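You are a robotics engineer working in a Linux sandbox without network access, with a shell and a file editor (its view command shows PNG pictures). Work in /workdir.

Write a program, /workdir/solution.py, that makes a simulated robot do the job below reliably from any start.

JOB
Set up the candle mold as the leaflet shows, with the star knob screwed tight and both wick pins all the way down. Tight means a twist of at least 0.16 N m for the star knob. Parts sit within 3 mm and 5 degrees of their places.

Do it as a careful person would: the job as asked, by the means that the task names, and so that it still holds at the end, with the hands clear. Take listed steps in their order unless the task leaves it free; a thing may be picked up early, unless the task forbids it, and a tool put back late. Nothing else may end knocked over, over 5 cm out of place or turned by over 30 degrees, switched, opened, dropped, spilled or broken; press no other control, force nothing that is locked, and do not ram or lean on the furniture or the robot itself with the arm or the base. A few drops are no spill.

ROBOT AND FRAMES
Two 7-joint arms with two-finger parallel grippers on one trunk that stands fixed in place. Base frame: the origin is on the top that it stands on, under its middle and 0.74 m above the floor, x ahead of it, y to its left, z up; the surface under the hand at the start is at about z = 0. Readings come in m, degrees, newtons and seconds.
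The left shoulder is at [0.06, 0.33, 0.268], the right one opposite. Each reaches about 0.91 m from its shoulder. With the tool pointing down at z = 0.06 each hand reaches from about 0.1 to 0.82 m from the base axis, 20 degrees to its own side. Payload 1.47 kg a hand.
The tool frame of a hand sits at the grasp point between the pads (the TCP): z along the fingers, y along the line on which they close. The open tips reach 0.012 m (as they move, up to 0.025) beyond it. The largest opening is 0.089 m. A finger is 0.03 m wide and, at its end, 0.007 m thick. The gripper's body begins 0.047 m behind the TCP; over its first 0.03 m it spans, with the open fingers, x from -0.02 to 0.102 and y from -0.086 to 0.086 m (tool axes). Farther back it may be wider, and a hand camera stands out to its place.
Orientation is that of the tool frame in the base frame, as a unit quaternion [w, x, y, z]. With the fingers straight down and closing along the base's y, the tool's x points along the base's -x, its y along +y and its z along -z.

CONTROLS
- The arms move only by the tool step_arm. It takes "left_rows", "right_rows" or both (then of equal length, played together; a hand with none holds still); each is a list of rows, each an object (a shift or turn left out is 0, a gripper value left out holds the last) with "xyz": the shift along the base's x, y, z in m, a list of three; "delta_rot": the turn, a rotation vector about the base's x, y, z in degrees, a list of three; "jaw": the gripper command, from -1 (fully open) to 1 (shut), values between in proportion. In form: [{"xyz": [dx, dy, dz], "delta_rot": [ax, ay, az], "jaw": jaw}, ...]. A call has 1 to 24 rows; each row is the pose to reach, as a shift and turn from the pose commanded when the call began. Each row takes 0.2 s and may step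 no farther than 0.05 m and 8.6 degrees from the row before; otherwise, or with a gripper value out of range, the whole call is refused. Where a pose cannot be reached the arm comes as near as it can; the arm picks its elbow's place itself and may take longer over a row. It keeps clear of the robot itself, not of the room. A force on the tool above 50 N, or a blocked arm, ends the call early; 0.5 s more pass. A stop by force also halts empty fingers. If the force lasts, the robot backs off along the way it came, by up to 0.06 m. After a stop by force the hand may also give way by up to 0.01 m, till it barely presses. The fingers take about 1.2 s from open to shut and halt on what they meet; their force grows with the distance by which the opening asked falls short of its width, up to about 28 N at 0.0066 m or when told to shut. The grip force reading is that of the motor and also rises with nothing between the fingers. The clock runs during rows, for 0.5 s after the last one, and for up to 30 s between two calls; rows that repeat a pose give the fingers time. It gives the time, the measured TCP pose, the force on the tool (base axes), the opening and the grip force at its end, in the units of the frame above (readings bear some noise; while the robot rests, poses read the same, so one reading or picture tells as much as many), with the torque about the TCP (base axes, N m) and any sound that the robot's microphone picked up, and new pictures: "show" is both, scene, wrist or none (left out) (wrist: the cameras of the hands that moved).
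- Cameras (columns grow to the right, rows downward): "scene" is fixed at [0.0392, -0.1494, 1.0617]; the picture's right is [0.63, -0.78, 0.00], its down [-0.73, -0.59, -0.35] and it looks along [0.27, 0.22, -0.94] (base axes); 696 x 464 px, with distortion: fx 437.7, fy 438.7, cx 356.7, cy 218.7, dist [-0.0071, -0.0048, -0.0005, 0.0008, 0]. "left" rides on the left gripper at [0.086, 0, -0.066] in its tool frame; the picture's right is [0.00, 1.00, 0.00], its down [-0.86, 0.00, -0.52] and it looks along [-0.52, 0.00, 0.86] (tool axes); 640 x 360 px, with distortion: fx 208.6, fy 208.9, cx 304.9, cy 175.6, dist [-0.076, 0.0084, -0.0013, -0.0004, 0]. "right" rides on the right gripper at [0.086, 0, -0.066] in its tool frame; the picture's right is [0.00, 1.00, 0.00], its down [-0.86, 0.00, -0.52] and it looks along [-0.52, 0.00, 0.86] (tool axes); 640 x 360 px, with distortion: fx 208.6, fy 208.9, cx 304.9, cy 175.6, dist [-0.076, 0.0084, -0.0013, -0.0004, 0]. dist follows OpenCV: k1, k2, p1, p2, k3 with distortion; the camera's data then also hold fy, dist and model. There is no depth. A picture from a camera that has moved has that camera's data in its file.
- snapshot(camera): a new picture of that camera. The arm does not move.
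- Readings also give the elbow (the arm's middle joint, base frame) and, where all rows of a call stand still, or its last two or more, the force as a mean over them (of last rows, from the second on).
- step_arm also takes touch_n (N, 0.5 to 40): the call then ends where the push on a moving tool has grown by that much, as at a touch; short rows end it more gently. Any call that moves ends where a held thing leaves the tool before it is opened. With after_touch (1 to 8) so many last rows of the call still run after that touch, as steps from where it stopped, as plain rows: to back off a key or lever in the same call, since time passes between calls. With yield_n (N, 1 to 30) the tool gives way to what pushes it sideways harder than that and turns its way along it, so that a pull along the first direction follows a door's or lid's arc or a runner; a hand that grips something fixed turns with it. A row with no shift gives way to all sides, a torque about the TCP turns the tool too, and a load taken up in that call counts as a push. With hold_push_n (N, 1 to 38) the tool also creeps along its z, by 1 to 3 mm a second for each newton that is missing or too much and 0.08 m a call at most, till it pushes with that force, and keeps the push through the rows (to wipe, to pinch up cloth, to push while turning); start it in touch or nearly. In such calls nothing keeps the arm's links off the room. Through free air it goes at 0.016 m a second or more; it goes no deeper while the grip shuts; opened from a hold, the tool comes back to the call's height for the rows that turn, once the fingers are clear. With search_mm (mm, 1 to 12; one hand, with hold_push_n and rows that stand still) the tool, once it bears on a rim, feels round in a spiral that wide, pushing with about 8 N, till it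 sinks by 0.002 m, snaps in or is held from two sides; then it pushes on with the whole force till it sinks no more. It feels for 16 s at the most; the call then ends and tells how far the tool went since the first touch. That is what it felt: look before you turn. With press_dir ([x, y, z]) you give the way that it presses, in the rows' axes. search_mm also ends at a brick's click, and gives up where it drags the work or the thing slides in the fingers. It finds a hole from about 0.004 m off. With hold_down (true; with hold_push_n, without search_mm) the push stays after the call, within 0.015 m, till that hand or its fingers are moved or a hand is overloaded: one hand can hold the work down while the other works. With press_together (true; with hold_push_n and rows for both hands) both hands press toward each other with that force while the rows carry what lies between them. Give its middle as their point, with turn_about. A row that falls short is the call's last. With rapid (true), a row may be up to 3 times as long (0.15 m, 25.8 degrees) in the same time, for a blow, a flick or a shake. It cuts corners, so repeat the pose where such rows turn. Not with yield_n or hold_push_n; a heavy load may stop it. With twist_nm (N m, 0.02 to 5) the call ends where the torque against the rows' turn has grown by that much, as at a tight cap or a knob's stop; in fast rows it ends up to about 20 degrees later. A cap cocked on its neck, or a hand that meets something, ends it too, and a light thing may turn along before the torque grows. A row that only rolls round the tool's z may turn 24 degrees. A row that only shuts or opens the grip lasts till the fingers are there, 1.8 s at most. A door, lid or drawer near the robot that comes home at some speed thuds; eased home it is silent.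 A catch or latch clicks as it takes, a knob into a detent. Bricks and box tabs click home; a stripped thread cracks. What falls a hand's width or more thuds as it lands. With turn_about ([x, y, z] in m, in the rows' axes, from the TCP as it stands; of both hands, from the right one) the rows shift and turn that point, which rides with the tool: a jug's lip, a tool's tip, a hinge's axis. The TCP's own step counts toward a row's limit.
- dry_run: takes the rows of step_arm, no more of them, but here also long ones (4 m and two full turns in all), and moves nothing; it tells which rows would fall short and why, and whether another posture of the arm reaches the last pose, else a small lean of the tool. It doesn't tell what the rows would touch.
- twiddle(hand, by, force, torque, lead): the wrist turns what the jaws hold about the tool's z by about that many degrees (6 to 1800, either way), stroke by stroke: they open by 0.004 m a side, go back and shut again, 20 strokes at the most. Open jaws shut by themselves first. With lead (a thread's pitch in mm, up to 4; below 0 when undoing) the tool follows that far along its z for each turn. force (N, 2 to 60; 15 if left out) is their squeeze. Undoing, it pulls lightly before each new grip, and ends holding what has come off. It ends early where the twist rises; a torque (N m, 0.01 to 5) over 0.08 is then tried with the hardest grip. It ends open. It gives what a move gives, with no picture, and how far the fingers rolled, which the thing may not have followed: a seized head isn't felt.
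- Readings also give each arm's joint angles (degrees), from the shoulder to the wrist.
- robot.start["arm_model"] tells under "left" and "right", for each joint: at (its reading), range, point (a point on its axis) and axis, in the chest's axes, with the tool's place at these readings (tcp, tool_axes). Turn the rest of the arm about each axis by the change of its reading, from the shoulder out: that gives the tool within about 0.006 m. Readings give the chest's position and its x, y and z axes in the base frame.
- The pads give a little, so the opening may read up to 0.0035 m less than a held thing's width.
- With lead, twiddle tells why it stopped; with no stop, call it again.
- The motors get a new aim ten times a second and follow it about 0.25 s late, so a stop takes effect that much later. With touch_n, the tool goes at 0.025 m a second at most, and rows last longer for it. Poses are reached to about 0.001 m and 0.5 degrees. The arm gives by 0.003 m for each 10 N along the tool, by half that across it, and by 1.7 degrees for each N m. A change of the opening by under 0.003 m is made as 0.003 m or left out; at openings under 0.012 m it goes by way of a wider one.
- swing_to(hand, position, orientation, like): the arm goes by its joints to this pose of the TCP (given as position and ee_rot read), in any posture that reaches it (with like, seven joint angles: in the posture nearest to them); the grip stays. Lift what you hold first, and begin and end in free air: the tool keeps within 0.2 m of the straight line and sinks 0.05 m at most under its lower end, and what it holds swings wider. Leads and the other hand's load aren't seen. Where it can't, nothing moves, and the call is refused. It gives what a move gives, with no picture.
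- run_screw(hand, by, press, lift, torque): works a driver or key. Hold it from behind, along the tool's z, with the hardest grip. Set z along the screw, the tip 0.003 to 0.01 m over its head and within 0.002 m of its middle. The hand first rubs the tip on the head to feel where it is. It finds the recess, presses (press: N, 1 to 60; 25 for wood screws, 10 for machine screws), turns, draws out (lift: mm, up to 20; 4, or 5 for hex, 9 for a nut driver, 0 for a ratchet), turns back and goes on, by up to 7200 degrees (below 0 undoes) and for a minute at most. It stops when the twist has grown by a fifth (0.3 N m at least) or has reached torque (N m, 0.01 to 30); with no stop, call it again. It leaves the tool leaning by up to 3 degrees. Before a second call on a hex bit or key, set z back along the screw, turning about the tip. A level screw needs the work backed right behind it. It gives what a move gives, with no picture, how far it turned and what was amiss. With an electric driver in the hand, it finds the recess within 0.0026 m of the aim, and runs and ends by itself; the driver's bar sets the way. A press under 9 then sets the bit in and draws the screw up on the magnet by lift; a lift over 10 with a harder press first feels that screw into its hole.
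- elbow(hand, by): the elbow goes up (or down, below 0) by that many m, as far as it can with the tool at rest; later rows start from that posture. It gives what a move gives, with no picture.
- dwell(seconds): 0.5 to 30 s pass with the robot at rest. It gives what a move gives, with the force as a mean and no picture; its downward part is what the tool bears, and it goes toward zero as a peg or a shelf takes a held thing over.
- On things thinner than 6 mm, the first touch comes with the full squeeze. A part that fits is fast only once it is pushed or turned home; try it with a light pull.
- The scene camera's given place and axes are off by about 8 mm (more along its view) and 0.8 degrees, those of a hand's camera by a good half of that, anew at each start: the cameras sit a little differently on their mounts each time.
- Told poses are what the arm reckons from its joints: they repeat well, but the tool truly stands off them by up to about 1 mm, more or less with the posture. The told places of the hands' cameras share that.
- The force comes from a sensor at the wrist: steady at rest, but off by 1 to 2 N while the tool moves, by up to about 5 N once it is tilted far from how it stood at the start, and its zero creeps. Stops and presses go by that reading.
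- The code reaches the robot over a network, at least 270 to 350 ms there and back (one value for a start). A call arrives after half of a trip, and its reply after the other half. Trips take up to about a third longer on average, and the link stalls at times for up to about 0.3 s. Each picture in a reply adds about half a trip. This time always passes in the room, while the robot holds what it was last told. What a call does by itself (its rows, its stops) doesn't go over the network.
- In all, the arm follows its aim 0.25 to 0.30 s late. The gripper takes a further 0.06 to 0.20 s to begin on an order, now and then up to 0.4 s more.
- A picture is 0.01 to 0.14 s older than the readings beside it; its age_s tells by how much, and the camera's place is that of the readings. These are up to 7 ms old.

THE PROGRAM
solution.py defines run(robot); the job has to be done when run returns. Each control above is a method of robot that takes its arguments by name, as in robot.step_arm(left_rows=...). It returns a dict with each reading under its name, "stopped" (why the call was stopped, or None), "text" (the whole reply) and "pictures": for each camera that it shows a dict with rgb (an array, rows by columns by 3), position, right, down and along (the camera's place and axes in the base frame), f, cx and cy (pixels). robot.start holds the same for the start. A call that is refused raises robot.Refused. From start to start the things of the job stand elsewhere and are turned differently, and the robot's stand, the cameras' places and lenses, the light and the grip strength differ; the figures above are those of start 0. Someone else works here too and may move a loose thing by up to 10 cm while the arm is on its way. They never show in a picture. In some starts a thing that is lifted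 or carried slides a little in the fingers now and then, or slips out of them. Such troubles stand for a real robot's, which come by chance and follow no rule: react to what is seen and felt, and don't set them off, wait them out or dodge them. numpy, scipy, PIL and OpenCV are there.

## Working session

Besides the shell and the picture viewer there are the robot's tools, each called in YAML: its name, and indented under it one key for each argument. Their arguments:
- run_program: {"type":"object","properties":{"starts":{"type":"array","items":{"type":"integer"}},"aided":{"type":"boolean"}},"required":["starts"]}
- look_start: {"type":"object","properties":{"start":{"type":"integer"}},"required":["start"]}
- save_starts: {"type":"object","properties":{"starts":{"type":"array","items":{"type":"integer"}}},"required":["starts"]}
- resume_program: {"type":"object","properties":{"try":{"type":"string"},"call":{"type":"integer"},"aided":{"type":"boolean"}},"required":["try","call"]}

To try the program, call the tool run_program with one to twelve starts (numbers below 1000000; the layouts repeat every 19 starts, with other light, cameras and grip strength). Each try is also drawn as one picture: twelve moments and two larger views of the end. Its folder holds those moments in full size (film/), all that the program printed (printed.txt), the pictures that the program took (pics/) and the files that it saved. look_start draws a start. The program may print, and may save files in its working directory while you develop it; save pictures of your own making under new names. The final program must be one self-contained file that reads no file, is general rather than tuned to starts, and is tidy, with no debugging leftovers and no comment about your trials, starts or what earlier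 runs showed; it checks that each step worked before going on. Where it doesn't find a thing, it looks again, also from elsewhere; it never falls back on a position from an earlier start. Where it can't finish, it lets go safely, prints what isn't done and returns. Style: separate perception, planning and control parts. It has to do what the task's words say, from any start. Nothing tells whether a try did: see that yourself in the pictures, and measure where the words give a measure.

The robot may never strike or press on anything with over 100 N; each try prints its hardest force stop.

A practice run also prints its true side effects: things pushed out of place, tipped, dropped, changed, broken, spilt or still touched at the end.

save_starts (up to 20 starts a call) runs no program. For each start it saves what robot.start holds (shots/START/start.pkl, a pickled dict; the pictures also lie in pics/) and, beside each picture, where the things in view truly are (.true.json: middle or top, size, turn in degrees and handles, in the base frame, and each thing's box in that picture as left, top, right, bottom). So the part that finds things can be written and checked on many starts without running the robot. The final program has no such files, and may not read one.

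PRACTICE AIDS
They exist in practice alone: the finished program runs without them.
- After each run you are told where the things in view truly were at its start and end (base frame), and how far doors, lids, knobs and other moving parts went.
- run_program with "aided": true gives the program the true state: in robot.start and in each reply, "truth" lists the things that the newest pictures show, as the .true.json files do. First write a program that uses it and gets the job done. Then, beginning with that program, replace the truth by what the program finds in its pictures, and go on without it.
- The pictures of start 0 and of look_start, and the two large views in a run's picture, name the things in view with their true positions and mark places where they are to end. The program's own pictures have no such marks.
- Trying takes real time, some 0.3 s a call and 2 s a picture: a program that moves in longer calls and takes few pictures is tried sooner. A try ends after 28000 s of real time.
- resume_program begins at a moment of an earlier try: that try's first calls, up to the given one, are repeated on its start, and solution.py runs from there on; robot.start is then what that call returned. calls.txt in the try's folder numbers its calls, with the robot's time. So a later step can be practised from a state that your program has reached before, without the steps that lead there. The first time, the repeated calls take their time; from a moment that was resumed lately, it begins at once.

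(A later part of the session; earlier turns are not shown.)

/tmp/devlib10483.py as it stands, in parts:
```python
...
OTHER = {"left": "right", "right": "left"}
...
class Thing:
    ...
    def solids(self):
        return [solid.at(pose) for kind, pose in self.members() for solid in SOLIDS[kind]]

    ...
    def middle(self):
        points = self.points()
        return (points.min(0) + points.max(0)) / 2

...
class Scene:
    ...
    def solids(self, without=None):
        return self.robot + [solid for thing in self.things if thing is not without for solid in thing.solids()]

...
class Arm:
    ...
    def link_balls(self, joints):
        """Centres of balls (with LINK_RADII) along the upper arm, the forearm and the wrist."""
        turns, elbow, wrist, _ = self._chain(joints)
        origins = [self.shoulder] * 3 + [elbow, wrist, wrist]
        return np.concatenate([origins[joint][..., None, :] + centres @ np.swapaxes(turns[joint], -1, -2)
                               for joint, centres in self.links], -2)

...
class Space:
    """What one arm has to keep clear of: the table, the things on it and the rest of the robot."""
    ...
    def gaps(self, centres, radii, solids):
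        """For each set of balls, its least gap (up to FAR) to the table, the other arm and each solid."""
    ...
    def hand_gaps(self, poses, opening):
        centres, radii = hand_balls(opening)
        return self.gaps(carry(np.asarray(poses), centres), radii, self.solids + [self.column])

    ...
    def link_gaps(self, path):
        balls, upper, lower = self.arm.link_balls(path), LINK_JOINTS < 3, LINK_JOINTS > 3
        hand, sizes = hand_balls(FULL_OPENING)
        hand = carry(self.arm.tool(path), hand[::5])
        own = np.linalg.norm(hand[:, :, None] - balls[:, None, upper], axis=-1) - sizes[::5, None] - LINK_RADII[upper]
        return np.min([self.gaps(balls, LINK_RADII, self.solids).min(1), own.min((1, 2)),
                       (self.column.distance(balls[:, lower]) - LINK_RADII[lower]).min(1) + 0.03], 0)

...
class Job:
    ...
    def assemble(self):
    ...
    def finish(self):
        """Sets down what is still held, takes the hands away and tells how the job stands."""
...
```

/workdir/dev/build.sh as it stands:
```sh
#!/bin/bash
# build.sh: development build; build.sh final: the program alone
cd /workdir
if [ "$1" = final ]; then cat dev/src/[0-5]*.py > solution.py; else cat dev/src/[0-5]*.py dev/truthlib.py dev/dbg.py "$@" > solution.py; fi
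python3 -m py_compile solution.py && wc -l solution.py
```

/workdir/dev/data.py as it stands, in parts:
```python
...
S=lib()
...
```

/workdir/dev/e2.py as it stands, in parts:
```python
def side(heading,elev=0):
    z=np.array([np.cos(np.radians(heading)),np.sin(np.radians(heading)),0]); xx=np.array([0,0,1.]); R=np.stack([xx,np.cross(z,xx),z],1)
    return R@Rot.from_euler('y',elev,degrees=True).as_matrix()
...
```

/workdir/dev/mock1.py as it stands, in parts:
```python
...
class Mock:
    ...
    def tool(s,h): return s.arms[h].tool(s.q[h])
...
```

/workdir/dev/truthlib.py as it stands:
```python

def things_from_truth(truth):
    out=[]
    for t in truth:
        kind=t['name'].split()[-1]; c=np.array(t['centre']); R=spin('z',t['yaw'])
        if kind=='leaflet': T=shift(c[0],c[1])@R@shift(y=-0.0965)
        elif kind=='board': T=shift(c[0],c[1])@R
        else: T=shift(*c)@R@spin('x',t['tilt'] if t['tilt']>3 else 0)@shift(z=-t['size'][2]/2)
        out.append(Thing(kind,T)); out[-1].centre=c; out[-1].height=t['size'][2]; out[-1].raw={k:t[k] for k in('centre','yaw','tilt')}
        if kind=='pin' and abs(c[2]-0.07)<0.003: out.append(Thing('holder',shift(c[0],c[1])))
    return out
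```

```bash
cd /workdir/dev; cat mock1.py
```

```text
"""Offline closed-loop mock: kinematics, crude contacts, flat renderer. usage: mock1.py start[:trouble] ..."""
import sys,pickle,json,time,glob,cv2,numpy as np
sys.path.insert(0,'/workdir/dev')
from data import S
from scipy.spatial.transform import Rotation
TILT={(8,'seal'):178,(10,'seal'):-2,(13,'knob'):-10,(16,'seal'):87,(18,'knob'):23}
def all_truth(st):
    d={}
    for k in (st%19,st%19+19):
      for f in glob.glob(f'/workdir/shots/{k}/pics/*.true.json'):
        for x in json.load(open(f))['things']: d[(x['name'],tuple(np.round(x['centre'],2)))]=x
    return list(d.values())
PAINT=dict(metal=(150,150,150),red=(190,40,35),yellow=(235,200,70),slate=(55,57,65),blue=(40,110,210),pale=(225,225,222)); PAINT['not mat']=(165,140,115); PAINT['pale or not mat']=(225,225,222)
class Mock:
    class Refused(Exception): pass
    def __init__(s,st,trouble='',seed=0):
        s.rng=np.random.default_rng(st+1000*seed); s.trouble=trouble
        s.start=pickle.load(open(f'/workdir/shots/{st}/start.pkl','rb')); s.things=[]
        for t in S.things_from_truth(all_truth(st)):
            if any(u.kind==t.kind and np.linalg.norm(u.middle-t.middle)<0.02 for u in s.things): continue
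            if t.kind in('seal','knob') and t.tilt>3:
                h=TILT.get((st%19,t.kind))
                if h is None:
                    b=min([u for u in S.things_from_truth(all_truth(st)) if u.kind=='board'],key=lambda u:np.linalg.norm(u.middle-t.centre)); d=t.centre-b.middle; h=np.degrees(np.arctan2(d[1],d[0])); h=90*round(h/90)
                t.pose=S.shift(*t.centre)@S.spin('z',h)@S.spin('y',t.raw['tilt'])@S.spin('z',30)@S.shift(z=-t.height/2)
            s.things.append(t)
        B=[t for t in s.things if t.kind=='board']; b0=[t for t in s.things if t.kind=='base'][0]
        if len(B)==1:
            c=np.mean([t.middle for t in s.things if t.kind=='pin'],0); s.things.append(S.Thing('board',S.shift(*(c*(1,1,0)))@S.spin('z',0)@S.shift(*(-c*(1,1,0)))@B[0].pose)); d=S.unit((c-B[0].middle)*(1,1,0)); ax=np.eye(3)[np.abs(d).argmax()]*np.sign(d[np.abs(d).argmax()]); s.things[-1].pose=S.moved(B[0].pose,ax*0.45)
        s.base=[t for t in s.things if t.kind=='base'][0]; s.base.pose=S.moved(s.base.pose,(0,0,-s.base.pose[2,3]))
        s.table=(-0.1,0.65,-0.5,0.7) if s.base.pose[0,3]<0.35 else (-0.1,1.05,-0.39,0.38)
        s.arms={h:S.Arm(h,s.start) for h in S.SIDES}; s.q={h:np.array(s.start[h+'_joint angles']) for h in S.SIDES}; s.op={h:0.0889 for h in S.SIDES}
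        s.mount={h:S.Mount(np.array([0.086,0,-0.066]),S.nudged(np.eye(4),s.rng.normal(size=6)*np.r_[[0.004]*3,[0.007]*3],np.zeros(3))) for h in S.SIDES}
        s.held={}; s.t=0; s.force=0; s.twist=0; s.knob=None; s.seated=[]; s.pics=0; s.carried=0; s.log=[]; s.side='left'
        s.start.update(s.out()); s.start['pictures']={h:s.picture(h,False) for h in S.SIDES}
    def tool(s,h): return s.arms[h].tool(s.q[h])
    def out(s,stopped=None):
        o=dict(stopped=stopped,time_s=round(s.t,1),text='')
        for h in S.SIDES:
            T=s.tool(h); x,y,z,w=Rotation.from_matrix(T[:3,:3]).as_quat()
            o.update({h+'_position':T[:3,3].round(4).tolist(),h+'_ee_rot':[w,x,y,z],h+'_joint angles':s.q[h].round(1).tolist(),h+'_opening':s.op[h],h+'_grasp_force':20*(h in s.held),h+'_contact_force':[0,0,s.force],h+'_ft_torque':[0,0,s.twist]})
        return o
    def picture(s,h,draw=True):
        T=s.tool(h); R=T[:3,:3]@np.array([[0,1,0],[-0.8572,0,-0.515],[-0.515,0,0.8572]]).T
        p=dict(position=S.carry(T,[0.086,0,-0.066]),right=R[:,0],down=R[:,1],along=R[:,2],f=208.6,fy=208.6,cx=305.,cy=176.,dist=[0]*5,rgb=np.zeros((360,640,3),np.uint8))
        if not draw: return p
        V=S.View(p,s.mount[h],T,s.op[h]); im=np.zeros((1080,1920,3),np.uint8); im[:]=(140,105,75); C=S.invert(V.camera); eye=V.camera[:3,3]
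        def fill(P,col):
            L=S.carry(C,P)
            if L[:,2].max()<0.02: return
            if L[:,2].min()<0.02:
                a=L[L[:,2]>=0.02][:,None]; b=L[L[:,2]<0.02][None]; L=np.vstack([a[:,0],(a+(b-a)*((a[...,2:]-0.02)/(a[...,2:]-b[...,2:]))).reshape(-1,3)])
            u=((L[:,:2]/L[:,2:]*208.6+(305,176))+0.5)*3-0.5
            cv2.fillConvexPoly(im,np.int32(np.round(cv2.convexHull(np.float32(u))*16)),col,8,4)
        fill(S.lattice(s.table[:2],s.table[2:],(0,)),(70,113,108)); items=[]
        for t in s.things:
            if t.kind in('board','base'):
                if t.kind=='board': fill(t.points(),PAINT['not mat']); continue
                fill(S.carry(t.pose,S.slab(0.17,0.076,0.01,0,0.012)),(120,120,120)); fill(S.carry(t.pose,S.RIMS['base'][0][0]),(225,225,228))
                for r in S.RIMS['base'][1:]: fill(S.carry(t.pose,r[0]),(175,175,178))
            for i,(paint,l) in enumerate(S.LUMPS[t.kind]):
                P=S.carry(t.pose,l); lv=1 if t.kind=='seal' and t in s.seated else 0
                items.append((np.linalg.norm(P.mean(0)-eye)+lv-0.2*(t.kind in('yoke','knob','pin') and P[:,2].mean()>0.1)-0.1*(t.kind in('knob','pin') and P[:,2].mean()>0.118),P,PAINT[paint],t if i==len(S.LUMPS[t.kind])-1 or t.kind=='yoke' else None))
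        for so in V.hand: items.append((np.linalg.norm(so.pose[:3,3]-eye)-0.3,so.surface(),(35,35,35),None))
        for _,P,col,t in sorted(items,key=lambda x:-x[0]):
            fill(P,col)
            if t and t.kind!='base':
                for rim,face,side in S.RIMS.get(t.kind,[]):
                    R_=S.carry(t.pose,rim)
                    if face*t.pose[:3,2]@(eye-R_.mean(0))>0: fill(R_,(240,240,240) if side>0 else (25,22,22))
        im=cv2.GaussianBlur(cv2.resize(im,(640,360),interpolation=cv2.INTER_AREA),(0,0),0.6)
        p['rgb']=np.uint8(np.clip(im+s.rng.normal(size=im.shape)*2,0,255)); s.pics+=1; s.last=p['rgb']
        return p
    def snapshot(s,camera): s.t+=0.5; return dict(pictures={camera:s.picture(camera)},stopped=None)
    def sync(s):
        for h,(t,pl) in s.held.items():
            if t is not s.knob: t.pose=s.tool(h)@pl
    def check(s,h,path,what):
        held=s.held.get(h); T=s.arms[h].tool(path)
        near=[t for t in s.things if not(held and t is held[0])]
        sp=S.Space(s.arms[h],[x for t in near for x in t.solids()],s.arms[S.OTHER[h]],s.q[S.OTHER[h]]); sp.other_radii=sp.other_radii-0.015
        g=min(sp.hand_gaps(T,s.op[h]).min()+0.002,sp.link_gaps(path).min()+0.01)
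        if held and what=='swing': g=min(g,sp.load_gaps(T,S.Thing(held[0].kind,held[1])).min()+0.003)
        if g<-0.0025: print(f'   !! collision {what} {h} {g*1000:.1f} mm at t={s.t:.0f}')
    def events(s,h,goal):
        kind,_,what=s.trouble.partition('.')
        if h in s.held and s.held[h][0].kind==kind and what.startswith('drop'):
            t,_=s.held.pop(h); s.op[h]=0; s.trouble=''; att=what[4:] or '0'
            R=S.spin('z',s.rng.uniform(0,360))@(S.spin('x',float(att)) if kind=='yoke' else S.spin('y',float(att))@S.spin('z',30))
            for _ in range(200):
                p=t.middle*(1,1,0)+s.rng.normal(size=3)*(0.08,0.08,0); u=S.Thing(kind,R); u.pose=S.moved(R,p-u.middle*(1,1,0)-(0,0,u.points()[:,2].min()))
                if all(x.distance(u.points()).min()>0.005 for o in s.things if o is not t for x in o.solids()) and s.table[2]+0.08<p[1]<s.table[3]-0.08 and 0.2<p[0]<s.table[1]-0.08: break
            t.pose=u.pose; print('   [dropped at',p.round(2),']'); return 'the thing left the hand'
        if h in s.held and s.held[h][0].kind==kind and what=='slide':
            t,pl=s.held[h]; s.held[h]=(t,S.invert(s.tool(h))@S.moved(t.pose,(0,0,-0.004))); s.trouble=''; print('   [slid]')
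        if what=='move':
            for t in s.things:
                if t.kind==kind and t not in s.seated and np.linalg.norm((t.middle-goal)[:2])<0.06 and goal[2]<0.3 and (kind!='base' or h in s.held):
                    for _ in range(200):
                        a=s.rng.uniform(0,6.3); d=s.rng.uniform(0.03,0.1); N=S.nudged(np.eye(4),np.array([d*np.cos(a),d*np.sin(a),0,0,0,s.rng.normal()*0.3]),t.middle*(1,1,0)); u=S.Thing(kind,N@t.pose)
                        if kind!='base': u.pose[2,3]-=u.points()[:,2].min()
                        P=np.vstack([x.surface() for x in u.solids()])
                        if all(x.distance(P).min()>0.005 for o in s.things if o is not t and o not in s.seated for x in o.solids()) and u.middle[0]>0.17:
                            t.pose=u.pose
                            for o in s.seated if kind=='base' else (): o.pose=N@o.pose
                            print('   [moved by %.0f mm]'%(d*1000)); break
                    s.trouble=''; break
    def swing_to(s,hand,position,orientation,like):
        path=np.linspace(s.q[hand],like,20); s.check(hand,path,'swing'); s.t+=1.5+np.abs(path[0]-path[-1]).max()/60
        s.q[hand]=np.array(like); s.sync(); st=s.events(hand,np.array(position)); s.sync(); return s.out(st)
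    def floor(s,t):
        """lowest height for the held thing's lowest point"""
        P=t.points(); low=P[P[:,2]<P[:,2].min()+0.001].mean(0); end=t.pose[:3,3] if t.tilt<90 else S.carry(t.pose,[0,0,S.TUBE_LENGTH]); loc=S.carry(S.invert(s.base.pose),end)
        if abs(loc[0])<0.085 and abs(loc[1])<0.038:
            e=np.hypot(abs(loc[0])-(0 if t.kind in('yoke','knob') else 0.045),loc[1]); s.err=e; ok=e<{'tube':0.002,'seal':0.002}.get(t.kind,0.0013)
            return S.SEAT_HEIGHT[t.kind]+(0 if ok and t.kind!='knob' else S.ENTRY_DEPTH[t.kind]),ok
        return 0.0,False
    def goto(s,h,poses):
        path=s.arms[h].follow(s.q[h],poses)
        if path is None:
            lo,hi=s.arms[h].low.copy(),s.arms[h].high.copy(); s.arms[h].low=lo-5; s.arms[h].high=hi+5; path=s.arms[h].follow(s.q[h],poses); s.arms[h].low,s.arms[h].high=lo,hi
        if path is None: print('   !! fell short',h,s.t); return
        s.check(h,path,'move'); s.q[h]=path[-1]; s.sync()
    def step_arm(s,**k):
        st=None; s.force=0; s.twist=0
        for h in S.SIDES:
            rows=k.get(h+'_rows')
            if rows is None: continue
            assert 1<=len(rows)<=24,len(rows)
            X=np.array([[0]*6]+[list(r.get('xyz',[0,0,0]))+list(r.get('delta_rot',[0,0,0])) for r in rows],float); d=np.diff(X,axis=0); T=s.tool(h)
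            assert np.linalg.norm(d[:,:3],axis=1).max()<=0.05 and (np.linalg.norm(d[:,3:],axis=1).max()<=8.6 or np.abs(np.cross(d[:,3:],T[:3,2])).max()<0.01 and np.abs(d[:,3:]).max()<=24)
            s.t+=0.9+0.2*len(rows)
            ps=[S.frame(Rotation.from_rotvec(x[3:],degrees=True).as_matrix()@T[:3,:3],T[:3,3]+x[:3]) for x in X[1:]]
            held=s.held.get(h)
            if 'hold_push_n' in k and not X[:,3:].any(): ps=[S.moved(T,(0,0,-0.01))]
            if held and held[0] is s.knob:
                if X[-1,2]>0 and not X[-1,3:].any(): s.force=-3; continue
                if s.tight and 'twist_nm' in k: s.twist=0.23; st='the torque grew'; continue
            elif held and ps[-1][2,3]<T[2,3]:
                u=S.Thing(held[0].kind,ps[-1]@held[1]); f,ok=s.floor(u); over=f-u.points()[:,2].min()
                if over>0:
                    if 'touch_n' not in k and 'hold_push_n' not in k: print('   !! rammed',over)
                    ps=[S.moved(ps[-1],(0,0,over))]; st='touch'; s.log.append(f'{held[0].kind[:2]}{s.err*1000:.1f}') if f>0 and 'touch_n' in k else 0
            if held and held[0].kind=='knob' and s.knob is None and 'hold_push_n' in k and X[-1,3:].any() and s.floor(held[0])[1]: s.knob=held[0]; s.tight=False
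            if 'jaw' in rows[-1]:
                s.t+=1; want=(1-rows[-1]['jaw'])/2*0.0889
                if want>s.op[h]:
                    s.op[h]=want
                    if held:
                        t=s.held.pop(h)[0]; f,ok=s.floor(t); t.pose=S.moved(t.pose,(0,0,(f-t.points()[:,2].min()) if t is not s.knob else 0))
                        if ok and t not in s.seated:
                            loc=S.invert(s.base.pose)@t.pose; t.pose=s.base.pose@S.nearest_twin(t.kind,S.seat_of(t.kind,0 if t.kind in('yoke','knob') else np.sign(loc[0,3])),loc,t.kind=='knob'); s.seated.append(t)
                        elif not ok and t.tilt<(60 if t.kind=='seal' else 25): t.pose=S.shift(*t.pose[:2,3],f)@S.spin('z',S.heading(t.pose))
                        elif t.kind=='yoke' and t.tilt<80: t.pose=S.shift(*t.pose[:2,3],f)@S.spin('z',S.heading(t.pose))@S.shift(x=0.03*np.sign(t.pose[2,0])); print('   [toppled]')
                        elif not ok: print('   [left tilted %.0f]'%t.tilt)
                elif not held:
                    old=s.op[h]; s.op[h]=want; best=None
                    for t in s.things if want<old-0.004 and (want==0 or abs(want-0.0475)<1e-4 or abs(want-0.0405)<1e-4) else ():
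                        if t.kind in S.SEAT_HEIGHT:
                            P=S.lattice(np.linspace(-0.015,0.015,7),np.arange(-old/2,old/2,0.0005),(0.006,0.012,0.018)); ins=np.min([x.distance(S.carry(T,P)) for x in t.solids()],0)<0
                            if ins.any(): best=(t,P[ins,1].min(),P[ins,1].max())
                    if best:
                        t,a,b=best; s.op[h]=b-a if t.kind!='knob' else 0.032; s.held[h]=(t,S.shift(y=-(a+b)/2)@S.invert(T)@t.pose); s.sync()
                        if t in s.seated and t is not s.knob: s.seated.remove(t)
            s.goto(h,ps)
        return s.out(st)
    def twiddle(s,hand,by,lead,torque):
        s.t+=110; assert s.knob; T=s.tool(hand); s.held.pop(hand,None); s.op[hand]=0.048; d=s.knob.pose[2,3]-S.SEAT_HEIGHT['knob']
        s.knob.pose=s.base.pose@S.seat_of('knob',0)@S.spin('z',S.heading(T)-S.heading(s.base.pose)); s.goto(hand,[S.moved(T,(0,0,-d))]); s.tight=True
        return s.out('the twist at the wrist rose to the torque asked for')
if __name__=='__main__':
    for a in sys.argv[1:]:
        st,_,tr=a.partition(':'); m=Mock(int(st),tr); t0=time.time(); print('==',a,flush=True); J=S.Job(m); plans=[]
        take=J.take
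        def logged(t): plans.append(f'{t.part.kind[:2]}:{t.take.side[0]}{t.grasp.pitch}({t.cost:.0f})'+'*'*(not t.goal.on_mold)); take(t)
        J.take=logged; J.assemble(); J.finish()
        print('  ',' '.join(plans),'|',' '.join(m.log),f'| seated {len(m.seated)} sim {m.t:.0f} pics {m.pics} cpu {time.time()-t0:.0f}',flush=True); cv2.imwrite('/tmp/last.png',m.last[:,:,::-1])
```

```bash
cd /workdir/dev; export OMP_NUM_THREADS=1; cat > m4.py <<'EOF'
import sys; from mock1 import *
import mock1
def check(s,h,path,what):
    held=s.held.get(h); T=s.arms[h].tool(path)
    near=[t for t in s.things if not(held and t is held[0])]
    names=['table','other']+[t.kind for t in near for x in t.solids()]+['mast']*3+['ocol','col']
    sp=S.Space(s.arms[h],[x for t in near for x in t.solids()],s.arms[S.OTHER[h]],s.q[S.OTHER[h]]); sp.other_radii=sp.other_radii-0.015
    hg=sp.hand_gaps(T,s.op[h]); lg=sp.gaps(s.arms[h].link_balls(path),S.LINK_RADII,sp.solids); la=sp.link_gaps(path)
    g=min(hg.min()+0.002,la.min()+0.01)
    if g<-0.0025:
        i,j=np.unravel_index(hg.argmin(),hg.shape); k,l=np.unravel_index(lg.argmin(),lg.shape)
        print(f'   !! {what} {h} {g*1000:.1f} t={s.t:.0f} hand {hg.min()*1000:.1f} {names[j]} row {i}/{len(path)} links {lg.min()*1000:.1f} {names[l]} row {k} all {la.min()*1000:.1f} held {held and held[0].kind}', 'from',T[0,:3,3].round(3),'to',T[-1,:3,3].round(3), path[0].round(), path[-1].round(),flush=True)
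Mock.check=check
for a in sys.argv[1:]:
    st,_,tr=a.partition(':'); m=Mock(int(st),tr); t0=time.time(); print('==',a,flush=True); J=S.Job(m); plans=[]
    take=J.take
    def logged(t): print('take',f'{t.part.kind[:2]}:{t.take.side[0]}{t.grasp.pitch}({t.cost:.0f})',m.t,t.part.middle.round(3),flush=True); take(t)
    J.take=logged; J.assemble(); J.finish()
EOF
timeout 560 python3 m4.py 7
```

```text
== 7
take se:r10(5) 52.28446743241324 [ 0.177 -0.167  0.019]
take se:l30(8) 82.72425513034922 [0.205 0.283 0.018]
   !! move left -12.9 t=85 hand 30.0 table row 0/2 links -22.9 other row 0 all -22.9 held None from [0.2 0.6 0.4] to [0.2 0.6 0.4] [-49. -32.  -9. 117.  -5.  94.   3.] [-49. -32.  -9. 117.  -5.  94.   3.]
take tu:l0(2) 119.64976569218044 [ 0.252 -0.175  0.052]
take tu:r10(1) 152.6520891673588 [0.265 0.37  0.052]
take yo:r0(3) 187.08816264327544 [0.332 0.325 0.018]
take kn:l0(1) 219.4643699583676 [ 0.224 -0.094  0.02 ]
   !! move left -4.6 t=222 hand 30.0 table row 0/2 links -14.6 other row 0 all -14.6 held None from [0.2 0.6 0.4] to [0.2 0.6 0.4] [-49. -32.  -9. 117.  -5.  94.   3.] [-49. -32.  -9. 117.  -5.  94.   3.]
take pi:r0(1) 381.6453415448124 [ 0.271 -0.081  0.07 ]
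take pi:r0(1) 425.6227522238361 [0.273 0.281 0.07 ]
The mold is set up.
```

```bash
cd /workdir; dev/build.sh; cp -r dev/src dev/src_bak_024
```

```text
2236 solution.py
```

run_program:
  starts: [64,65,66,67,68,70,71,72,73,74,75,76]
  aided: false

```text
start 64: the program ran to its end; ended at 563 s after 216 calls; force stops 0; side effects: none; picture: runs/024_start64/film.png
truly, at the start (base frame, m): mold base middle [0.25, 0.12, 0.062], turned -63.0 degrees; mold seal middle [0.205, 0.283, 0.018], turned -90.0 degrees; mold tube middle [0.265, 0.37, 0.052], turned -90.0 degrees; wick pin middle [0.273, 0.281, 0.07], turned -90.0 degrees; mold seal middle [0.177, -0.169, 0.018], turned -154.0 degrees; mold tube middle [0.252, -0.175, 0.052], turned 81.0 degrees; wick pin middle [0.271, -0.081, 0.07], turned -90.0 degrees; mold yoke middle [0.332, 0.325, 0.018], turned -90.0 degrees; star knob middle [0.224, -0.094, 0.021], turned -164.0 degrees; candle mold leaflet middle [0.505, 0.151, 0.133], turned -83.0 degrees; star knob board middle [0.26, -0.125, 0.025], turned -90.0 degrees; yoke board middle [0.26, 0.325, 0.025], turned -90.0 degrees
truly, at the end (base frame, m): mold base middle [0.251, 0.12, 0.062], turned -63.0 degrees; mold seal middle [0.272, 0.08, 0.019], turned -156.0 degrees; mold tube middle [0.272, 0.08, 0.062], turned -50.0 degrees; wick pin middle [0.231, 0.161, 0.08], turned -166.0 degrees; mold seal middle [0.231, 0.161, 0.019], turned -98.0 degrees; mold tube middle [0.231, 0.161, 0.062], turned 94.0 degrees; wick pin middle [0.272, 0.081, 0.08], turned -22.0 degrees; mold yoke middle [0.251, 0.121, 0.108], turned -63.0 degrees; star knob middle [0.251, 0.12, 0.128], turned 32.0 degrees
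The mold is set up.
se:l10 se:l-15 tu:l0 tu:r10 yo:r0 kn:l0 pi:r0 pi:l0 cpu 98

start 65: the program ran to its end; ended at 604 s after 219 calls; force stops 0; side effects: none; picture: runs/024_start65/film.png
truly, at the start (base frame, m): mold base middle [0.25, 0.118, 0.062], turned -73.0 degrees; mold seal middle [0.205, 0.283, 0.018], turned -90.0 degrees; mold tube middle [0.265, 0.37, 0.052], turned -90.0 degrees; wick pin middle [0.273, 0.281, 0.07], turned -90.0 degrees; mold seal middle [0.163, -0.13, 0.018], turned 144.0 degrees; mold tube middle [0.377, -0.258, 0.024], turned -147.0 degrees; wick pin middle [0.271, -0.081, 0.07], turned -90.0 degrees; mold yoke middle [0.332, 0.325, 0.018], turned -90.0 degrees; star knob middle [0.34, -0.111, 0.021], turned -33.0 degrees; yoke board middle [0.26, 0.325, 0.025], turned -90.0 degrees; candle mold leaflet middle [0.505, -0.004, 0.133], turned -91.0 degrees; star knob board middle [0.26, -0.125, 0.025], turned -90.0 degrees
truly, at the end (base frame, m): mold base middle [0.249, 0.119, 0.062], turned -74.0 degrees; mold seal middle [0.262, 0.076, 0.019], turned -167.0 degrees; mold tube middle [0.237, 0.162, 0.062], turned -98.0 degrees; wick pin middle [0.262, 0.076, 0.08], turned -139.0 degrees; mold seal middle [0.237, 0.162, 0.019], turned 88.0 degrees; mold tube middle [0.262, 0.076, 0.062], turned -18.0 degrees; wick pin middle [0.238, 0.163, 0.08], turned -175.0 degrees; mold yoke middle [0.25, 0.119, 0.108], turned -74.0 degrees; star knob middle [0.249, 0.119, 0.128], turned -75.0 degrees
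The mold is set up.
se:l0 se:l-15 tu:r10 tu:r-30 yo:r0 kn:l0 pi:r0 pi:r0 cpu 131

start 66: the program ran to its end; ended at 575 s after 239 calls; force stops 0; side effects: none; picture: runs/024_start66/film.png
truly, at the start (base frame, m): mold base middle [0.488, -0.04, 0.062], turned -27.0 degrees; mold seal middle [0.317, -0.095, 0.018], turned 0.0 degrees; mold tube middle [0.23, -0.035, 0.052], turned 0.0 degrees; wick pin middle [0.319, -0.027, 0.07], turned 0.0 degrees; mold seal middle [0.683, -0.095, 0.018], turned 0.0 degrees; mold tube middle [0.805, 0.018, 0.052], turned -86.0 degrees; wick pin middle [0.681, -0.027, 0.07], turned 0.0 degrees; mold yoke middle [0.275, 0.032, 0.018], turned 0.0 degrees; star knob middle [0.725, 0.028, 0.021], turned 0.0 degrees; candle mold leaflet middle [0.553, 0.193, 0.133], turned -8.0 degrees; star knob board middle [0.725, -0.04, 0.025], turned 0.0 degrees; yoke board middle [0.275, -0.04, 0.025], turned 0.0 degrees
truly, at the end (base frame, m): mold base middle [0.488, -0.041, 0.062], turned -27.0 degrees; mold seal middle [0.447, -0.02, 0.019], turned 29.0 degrees; mold tube middle [0.527, -0.061, 0.062], turned 27.0 degrees; wick pin middle [0.448, -0.02, 0.08], turned 7.0 degrees; mold seal middle [0.528, -0.061, 0.019], turned 21.0 degrees; mold tube middle [0.447, -0.02, 0.062], turned -132.0 degrees; wick pin middle [0.528, -0.06, 0.08], turned 81.0 degrees; mold yoke middle [0.488, -0.04, 0.108], turned -27.0 degrees; star knob middle [0.488, -0.041, 0.128], turned -109.0 degrees
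At the knob: the fingers did not close on the knob as planned.
At the knob: things at the knob are not as they were.
The mold is set up.
se:r0 se:l0 tu:l0 tu:l30 yo:l0 kn:l10* kn:l-10* kn:r-10* kn:r0 pi:r0 pi:l0 cpu 47

start 67: the program ran to its end; ended at 642 s after 245 calls; force stops 0; side effects: none; picture: runs/024_start67/film.png
truly, at the start (base frame, m): mold base middle [0.26, 0.125, 0.062], turned -113.0 degrees; mold seal middle [0.205, 0.283, 0.018], turned -90.0 degrees; mold tube middle [0.265, 0.37, 0.052], turned -90.0 degrees; wick pin middle [0.273, 0.281, 0.07], turned -90.0 degrees; mold seal middle [0.363, -0.201, 0.016], turned 103.0 degrees; mold tube middle [0.246, -0.267, 0.024], turned -179.0 degrees; wick pin middle [0.271, -0.081, 0.07], turned -90.0 degrees; mold yoke middle [0.332, 0.325, 0.018], turned -90.0 degrees; star knob middle [0.169, -0.191, 0.021], turned 149.0 degrees; candle mold leaflet middle [0.518, 0.163, 0.133], turned -89.0 degrees; star knob board middle [0.26, -0.125, 0.025], turned -90.0 degrees; yoke board middle [0.26, 0.325, 0.025], turned -90.0 degrees
truly, at the end (base frame, m): mold base middle [0.259, 0.125, 0.062], turned -113.0 degrees; mold seal middle [0.277, 0.166, 0.019], turned 26.0 degrees; mold tube middle [0.242, 0.084, 0.062], turned -93.0 degrees; wick pin middle [0.242, 0.084, 0.08], turned -82.0 degrees; mold tube middle [0.277, 0.167, 0.062], turned 89.0 degrees; wick pin middle [0.277, 0.166, 0.08], turned -23.0 degrees; mold yoke middle [0.259, 0.125, 0.108], turned -113.0 degrees; star knob middle [0.259, 0.125, 0.128], turned 31.0 degrees
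At the knob: no free way was found for the right arm.
At the knob: the right hand did not arrive: it fell short.
The mold is set up.
se:r10 se:r-30 tu:r10 tu:r-30 yo:r0 kn:r0 kn:r0 pi:r0 pi:l0 cpu 109

start 68: the program ran to its end; ended at 612 s after 256 calls; force stops 0; side effects: none; picture: runs/024_start68/film.png
truly, at the start (base frame, m): mold base middle [0.482, -0.049, 0.062], turned 1.0 degrees; mold seal middle [0.317, -0.095, 0.018], turned 0.0 degrees; mold tube middle [0.23, -0.035, 0.052], turned 0.0 degrees; wick pin middle [0.319, -0.027, 0.07], turned 0.0 degrees; mold seal middle [0.727, -0.124, 0.018], turned 59.0 degrees; mold tube middle [0.743, -0.033, 0.052], turned 50.0 degrees; wick pin middle [0.681, -0.029, 0.07], turned 0.0 degrees; mold yoke middle [0.275, 0.032, 0.018], turned 0.0 degrees; star knob middle [0.762, 0.043, 0.021], turned 101.0 degrees; candle mold leaflet middle [0.599, 0.2, 0.133], turned 4.0 degrees; yoke board middle [0.275, -0.04, 0.025], turned 0.0 degrees
truly, at the end (base frame, m): mold base middle [0.482, -0.049, 0.062], turned 1.0 degrees; mold seal middle [0.437, -0.05, 0.019], turned -94.0 degrees; mold tube middle [0.528, -0.048, 0.062], turned -8.0 degrees; wick pin middle [0.527, -0.048, 0.08], turned 37.0 degrees; mold seal middle [0.528, -0.048, 0.019], turned -99.0 degrees; mold tube middle [0.438, -0.05, 0.062], turned 53.0 degrees; wick pin middle [0.437, -0.05, 0.08], turned 61.0 degrees; mold yoke middle [0.482, -0.049, 0.108], turned 1.0 degrees; star knob middle [0.482, -0.049, 0.128], turned -148.0 degrees
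At the seal: the right arm was stopped on its way: stopped (right hand): the held thing left the tool; the commanded pose is now the measured one.
At the seal: things at the seal are not as they were.
The mold is set up.
se:r0 se:r0 se:l0 se:r0 tu:l0 tu:r10 yo:r0 kn:l10* kn:l0 pi:l0 pi:r0 cpu 52

start 70: the program ran to its end; ended at 548 s after 230 calls; force stops 0; side effects: none; picture: runs/024_start70/film.png
truly, at the start (base frame, m): mold base middle [0.487, -0.044, 0.062], turned -22.0 degrees; mold seal middle [0.317, -0.095, 0.018], turned 0.0 degrees; mold tube middle [0.23, -0.035, 0.052], turned 0.0 degrees; wick pin middle [0.319, -0.027, 0.07], turned 0.0 degrees; mold seal middle [0.708, -0.127, 0.018], turned 100.0 degrees; mold tube middle [0.711, 0.034, 0.052], turned 6.0 degrees; wick pin middle [0.681, -0.029, 0.07], turned 0.0 degrees; mold yoke middle [0.275, 0.032, 0.018], turned 0.0 degrees; star knob middle [0.822, 0.026, 0.014], turned 127.0 degrees; candle mold leaflet middle [0.581, 0.185, 0.133], turned 0.0 degrees; yoke board middle [0.275, -0.04, 0.025], turned 0.0 degrees; star knob board middle [0.725, -0.04, 0.025], turned 0.0 degrees
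truly, at the end (base frame, m): mold base middle [0.487, -0.044, 0.062], turned -21.0 degrees; mold seal middle [0.446, -0.028, 0.019], turned 28.0 degrees; mold tube middle [0.529, -0.06, 0.062], turned 30.0 degrees; wick pin middle [0.445, -0.028, 0.08], turned 40.0 degrees; mold seal middle [0.53, -0.06, 0.019], turned -168.0 degrees; mold tube middle [0.446, -0.028, 0.062], turned 42.0 degrees; wick pin middle [0.53, -0.06, 0.08], turned 38.0 degrees; mold yoke middle [0.487, -0.044, 0.108], turned -21.0 degrees; star knob middle [0.487, -0.044, 0.128], turned 54.0 degrees
At the knob: the right arm was stopped on its way: stopped (right hand): the held thing left the tool; the commanded pose is now the measured one.
The mold is set up.
se:r0 se:l0 tu:l0 tu:l10 yo:l0 kn:r105* kn:l0 pi:r0 pi:l0 cpu 49

start 71: the program ran to its end; ended at 597 s after 217 calls; force stops 0; side effects: none; picture: runs/024_start71/film.png
truly, at the start (base frame, m): mold base middle [0.251, 0.115, 0.062], turned -73.0 degrees; mold seal middle [0.205, 0.283, 0.018], turned -90.0 degrees; mold tube middle [0.265, 0.37, 0.052], turned -90.0 degrees; wick pin middle [0.273, 0.281, 0.07], turned -90.0 degrees; mold seal middle [0.158, -0.104, 0.016], turned -31.0 degrees; mold tube middle [0.418, -0.203, 0.024], turned -100.0 degrees; wick pin middle [0.271, -0.081, 0.07], turned -90.0 degrees; mold yoke middle [0.332, 0.325, 0.018], turned -90.0 degrees; star knob middle [0.265, -0.193, 0.021], turned -7.0 degrees; candle mold leaflet middle [0.492, 0.151, 0.133], turned -85.0 degrees; star knob board middle [0.26, -0.125, 0.025], turned -90.0 degrees; yoke board middle [0.26, 0.325, 0.025], turned -90.0 degrees
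truly, at the end (base frame, m): mold base middle [0.253, 0.116, 0.062], turned -74.0 degrees; mold seal middle [0.266, 0.073, 0.019], turned -33.0 degrees; mold tube middle [0.241, 0.158, 0.062], turned -90.0 degrees; wick pin middle [0.24, 0.159, 0.08], turned -176.0 degrees; mold seal middle [0.241, 0.159, 0.019], turned 32.0 degrees; mold tube middle [0.265, 0.073, 0.062], turned 128.0 degrees; wick pin middle [0.265, 0.073, 0.08], turned -19.0 degrees; mold yoke middle [0.253, 0.116, 0.108], turned -74.0 degrees; star knob middle [0.253, 0.116, 0.128], turned 166.0 degrees
The mold is set up.
se:l10 se:r-30 tu:r10 tu:r60 yo:r0 kn:l0 pi:r0 pi:l0 cpu 86

start 72: the program ran to its end; ended at 663 s after 244 calls; force stops 0; side effects: none; picture: runs/024_start72/film.png
truly, at the start (base frame, m): mold base middle [0.25, 0.124, 0.062], turned -84.0 degrees; mold seal middle [0.205, 0.283, 0.018], turned -90.0 degrees; mold tube middle [0.265, 0.37, 0.052], turned -90.0 degrees; wick pin middle [0.273, 0.281, 0.07], turned -90.0 degrees; mold seal middle [0.156, -0.143, 0.016], turned -137.0 degrees; mold tube middle [0.338, -0.263, 0.024], turned 3.0 degrees; wick pin middle [0.271, -0.081, 0.07], turned -90.0 degrees; mold yoke middle [0.332, 0.325, 0.018], turned -90.0 degrees; star knob middle [0.261, -0.199, 0.021], turned -120.0 degrees; candle mold leaflet middle [0.497, 0.131, 0.133], turned -89.0 degrees; yoke board middle [0.26, 0.325, 0.025], turned -90.0 degrees; star knob board middle [0.26, -0.125, 0.025], turned -90.0 degrees
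truly, at the end (base frame, m): mold base middle [0.25, 0.125, 0.062], turned -83.0 degrees; mold seal middle [0.255, 0.08, 0.019], turned -138.0 degrees; mold tube middle [0.245, 0.169, 0.062], turned -89.0 degrees; wick pin middle [0.245, 0.17, 0.08], turned -41.0 degrees; mold seal middle [0.245, 0.17, 0.019], turned 112.0 degrees; mold tube middle [0.254, 0.08, 0.062], turned 122.0 degrees; wick pin middle [0.255, 0.079, 0.08], turned -27.0 degrees; mold yoke middle [0.25, 0.124, 0.108], turned -84.0 degrees; star knob middle [0.25, 0.125, 0.128], turned 142.0 degrees
At the seal: things at the seal are not as they were.
At the seal: things at the seal are not as they were.
The mold is set up.
se:l10 se:l10 se:r0 se:l30 tu:r10 tu:l-60 yo:r0 kn:l0 pi:r0 pi:l0 cpu 120

start 73: the program ran to its end; ended at 558 s after 219 calls; force stops 0; side effects: none; picture: runs/024_start73/film.png
truly, at the start (base frame, m): mold base middle [0.492, 0.036, 0.062], turned -178.0 degrees; mold seal middle [0.683, 0.095, 0.018], turned 180.0 degrees; mold tube middle [0.77, 0.035, 0.052], turned 180.0 degrees; wick pin middle [0.681, 0.027, 0.07], turned 180.0 degrees; mold seal middle [0.297, 0.144, 0.015], turned 101.0 degrees; mold tube middle [0.263, 0.054, 0.052], turned 125.0 degrees; wick pin middle [0.319, 0.029, 0.07], turned -180.0 degrees; mold yoke middle [0.725, -0.032, 0.018], turned 180.0 degrees; star knob middle [0.203, -0.026, 0.021], turned -68.0 degrees; candle mold leaflet middle [0.606, -0.19, 0.133], turned 176.0 degrees; star knob board middle [0.275, 0.04, 0.025], turned 180.0 degrees; yoke board middle [0.725, 0.04, 0.025], turned 180.0 degrees
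truly, at the end (base frame, m): mold base middle [0.492, 0.036, 0.062], turned -178.0 degrees; mold seal middle [0.448, 0.035, 0.019], turned 71.0 degrees; mold tube middle [0.537, 0.037, 0.062], turned -141.0 degrees; wick pin middle [0.448, 0.035, 0.08], turned -118.0 degrees; mold seal middle [0.538, 0.037, 0.019], turned 164.0 degrees; mold tube middle [0.447, 0.035, 0.062], turned 141.0 degrees; wick pin middle [0.538, 0.037, 0.08], turned -119.0 degrees; mold yoke middle [0.492, 0.036, 0.108], turned -179.0 degrees; star knob middle [0.492, 0.036, 0.128], turned -92.0 degrees
The mold is set up.
se:l0 se:r10 tu:l0 tu:l20 yo:r10 kn:l0 pi:l0 pi:l0 cpu 42

start 74: the program ran to its end; ended at 588 s after 244 calls; force stops 0; side effects: none; picture: runs/024_start74/film.png
truly, at the start (base frame, m): mold base middle [0.475, -0.052, 0.062], turned -2.0 degrees; mold seal middle [0.317, -0.095, 0.018], turned 0.0 degrees; mold tube middle [0.23, -0.035, 0.052], turned 0.0 degrees; wick pin middle [0.319, -0.027, 0.07], turned 0.0 degrees; mold seal middle [0.683, -0.095, 0.018], turned 0.0 degrees; mold tube middle [0.874, -0.002, 0.024], turned -85.0 degrees; wick pin middle [0.681, -0.027, 0.07], turned 0.0 degrees; mold yoke middle [0.275, 0.032, 0.018], turned 0.0 degrees; star knob middle [0.75, -0.069, 0.021], turned -73.0 degrees; candle mold leaflet middle [0.551, 0.185, 0.133], turned 4.0 degrees; yoke board middle [0.275, -0.04, 0.025], turned 0.0 degrees
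truly, at the end (base frame, m): mold base middle [0.475, -0.052, 0.062], turned -2.0 degrees; mold seal middle [0.52, -0.054, 0.019], turned -120.0 degrees; mold tube middle [0.43, -0.051, 0.062], turned -9.0 degrees; wick pin middle [0.519, -0.053, 0.08], turned 55.0 degrees; mold seal middle [0.43, -0.05, 0.019], turned -52.0 degrees; mold tube middle [0.519, -0.054, 0.062], turned -83.0 degrees; wick pin middle [0.43, -0.05, 0.08], turned -75.0 degrees; mold yoke middle [0.475, -0.052, 0.108], turned -2.0 degrees; star knob middle [0.475, -0.052, 0.128], turned 58.0 degrees
At the tube: things at the tube are not as they were.
At the tube: things at the tube are not as they were.
The mold is set up.
se:r0 se:l0 tu:l0 tu:r-50 tu:r-60 tu:r-45 yo:r0 kn:r-10* kn:r0 pi:r0 pi:l0 cpu 52

start 75: the program ran to its end; ended at 701 s after 264 calls; force stops 0; side effects: none; picture: runs/024_start75/film.png
truly, at the start (base frame, m): mold base middle [0.256, 0.129, 0.062], turned -80.0 degrees; mold seal middle [0.205, 0.283, 0.018], turned -90.0 degrees; mold tube middle [0.265, 0.37, 0.052], turned -90.0 degrees; wick pin middle [0.273, 0.281, 0.07], turned -90.0 degrees; mold seal middle [0.161, -0.202, 0.018], turned -91.0 degrees; mold tube middle [0.285, -0.209, 0.052], turned 106.0 degrees; wick pin middle [0.267, -0.098, 0.07], turned -92.0 degrees; mold yoke middle [0.332, 0.325, 0.018], turned -90.0 degrees; star knob middle [0.377, -0.106, 0.016], turned 104.0 degrees; star knob board middle [0.255, -0.142, 0.025], turned -92.0 degrees; candle mold leaflet middle [0.532, 0.073, 0.133], turned -85.0 degrees; yoke board middle [0.26, 0.325, 0.025], turned -90.0 degrees
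truly, at the end (base frame, m): mold base middle [0.255, 0.13, 0.062], turned -80.0 degrees; mold seal middle [0.248, 0.175, 0.019], turned 34.0 degrees; mold tube middle [0.248, 0.175, 0.062], turned -86.0 degrees; wick pin middle [0.263, 0.086, 0.08], turned -14.0 degrees; mold seal middle [0.263, 0.085, 0.019], turned 151.0 degrees; mold tube middle [0.263, 0.086, 0.062], turned 46.0 degrees; wick pin middle [0.248, 0.174, 0.08], turned -26.0 degrees; mold yoke middle [0.256, 0.13, 0.108], turned -81.0 degrees; star knob middle [0.255, 0.13, 0.128], turned 161.0 degrees
The mold is set up.
se:l-20 se:r-30 tu:l0 tu:r10 yo:r0 kn:l-75* kn:r60* kn:l0 pi:r0 pi:r0 cpu 172

start 76: the program ran to its end; ended at 612 s after 289 calls; force stops 0; side effects: none; picture: runs/024_start76/film.png
truly, at the start (base frame, m): mold base middle [0.261, 0.128, 0.062], turned -85.0 degrees; mold seal middle [0.205, 0.283, 0.018], turned -90.0 degrees; mold tube middle [0.265, 0.37, 0.052], turned -90.0 degrees; wick pin middle [0.273, 0.281, 0.07], turned -90.0 degrees; mold seal middle [0.201, -0.083, 0.018], turned -90.0 degrees; mold tube middle [0.382, -0.258, 0.025], turned 7.0 degrees; wick pin middle [0.269, -0.081, 0.07], turned -90.0 degrees; mold yoke middle [0.332, 0.325, 0.018], turned -90.0 degrees; star knob middle [0.19, -0.202, 0.021], turned 169.0 degrees; candle mold leaflet middle [0.532, 0.119, 0.133], turned -82.0 degrees; star knob board middle [0.257, -0.125, 0.025], turned -90.0 degrees; yoke board middle [0.26, 0.325, 0.025], turned -90.0 degrees
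truly, at the end (base frame, m): 
At the seal: things at the seal are not as they were.
At the yoke: the yoke slipped out.
At the yoke: things at the yoke are not as they were.
At the yoke: things at the yoke are not as they were.
At the yoke: things at the yoke are not as they were.
At the yoke: things at the yoke are not as they were.
At the yoke: things at the yoke are not as they were.
At the yoke: no free way was found for the right arm.
At the yoke: no free way was found for the right arm.
At the yoke: no free way was found for the right arm.
At the yoke: no free way was found for the right arm.
At the yoke: no free way was found for the right arm.
At the yoke: no free way was found for the right arm.
At the yoke: no free way was found for the right arm.
At the yoke: no free way was found for the right arm.
At the yoke: no free way was found for the right arm.
At the yoke: no free way was found for the right arm.
At the yoke: no free way was found for the right arm.
At the yoke: no free way was found for the right arm.
Not done: a yoke is not fitted, a knob is not fitted, a pin is not fitted, a pin is not fitted, the knob is not tight.
se:l0 se:r-30 se:r-30 tu:r10 tu:r-30 yo:r0 yo:l-30* yo:r-180* yo:r-135* yo:r0 yo:r-180* yo:r-180* yo:r0 yo:r-120* yo:r-120* yo:r-120* yo:r-120* yo:r-120* yo:r-120* yo:r-120* yo:r-120* yo:r-120* yo:r-135* yo:r-135* yo:r-135* cpu 224
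```

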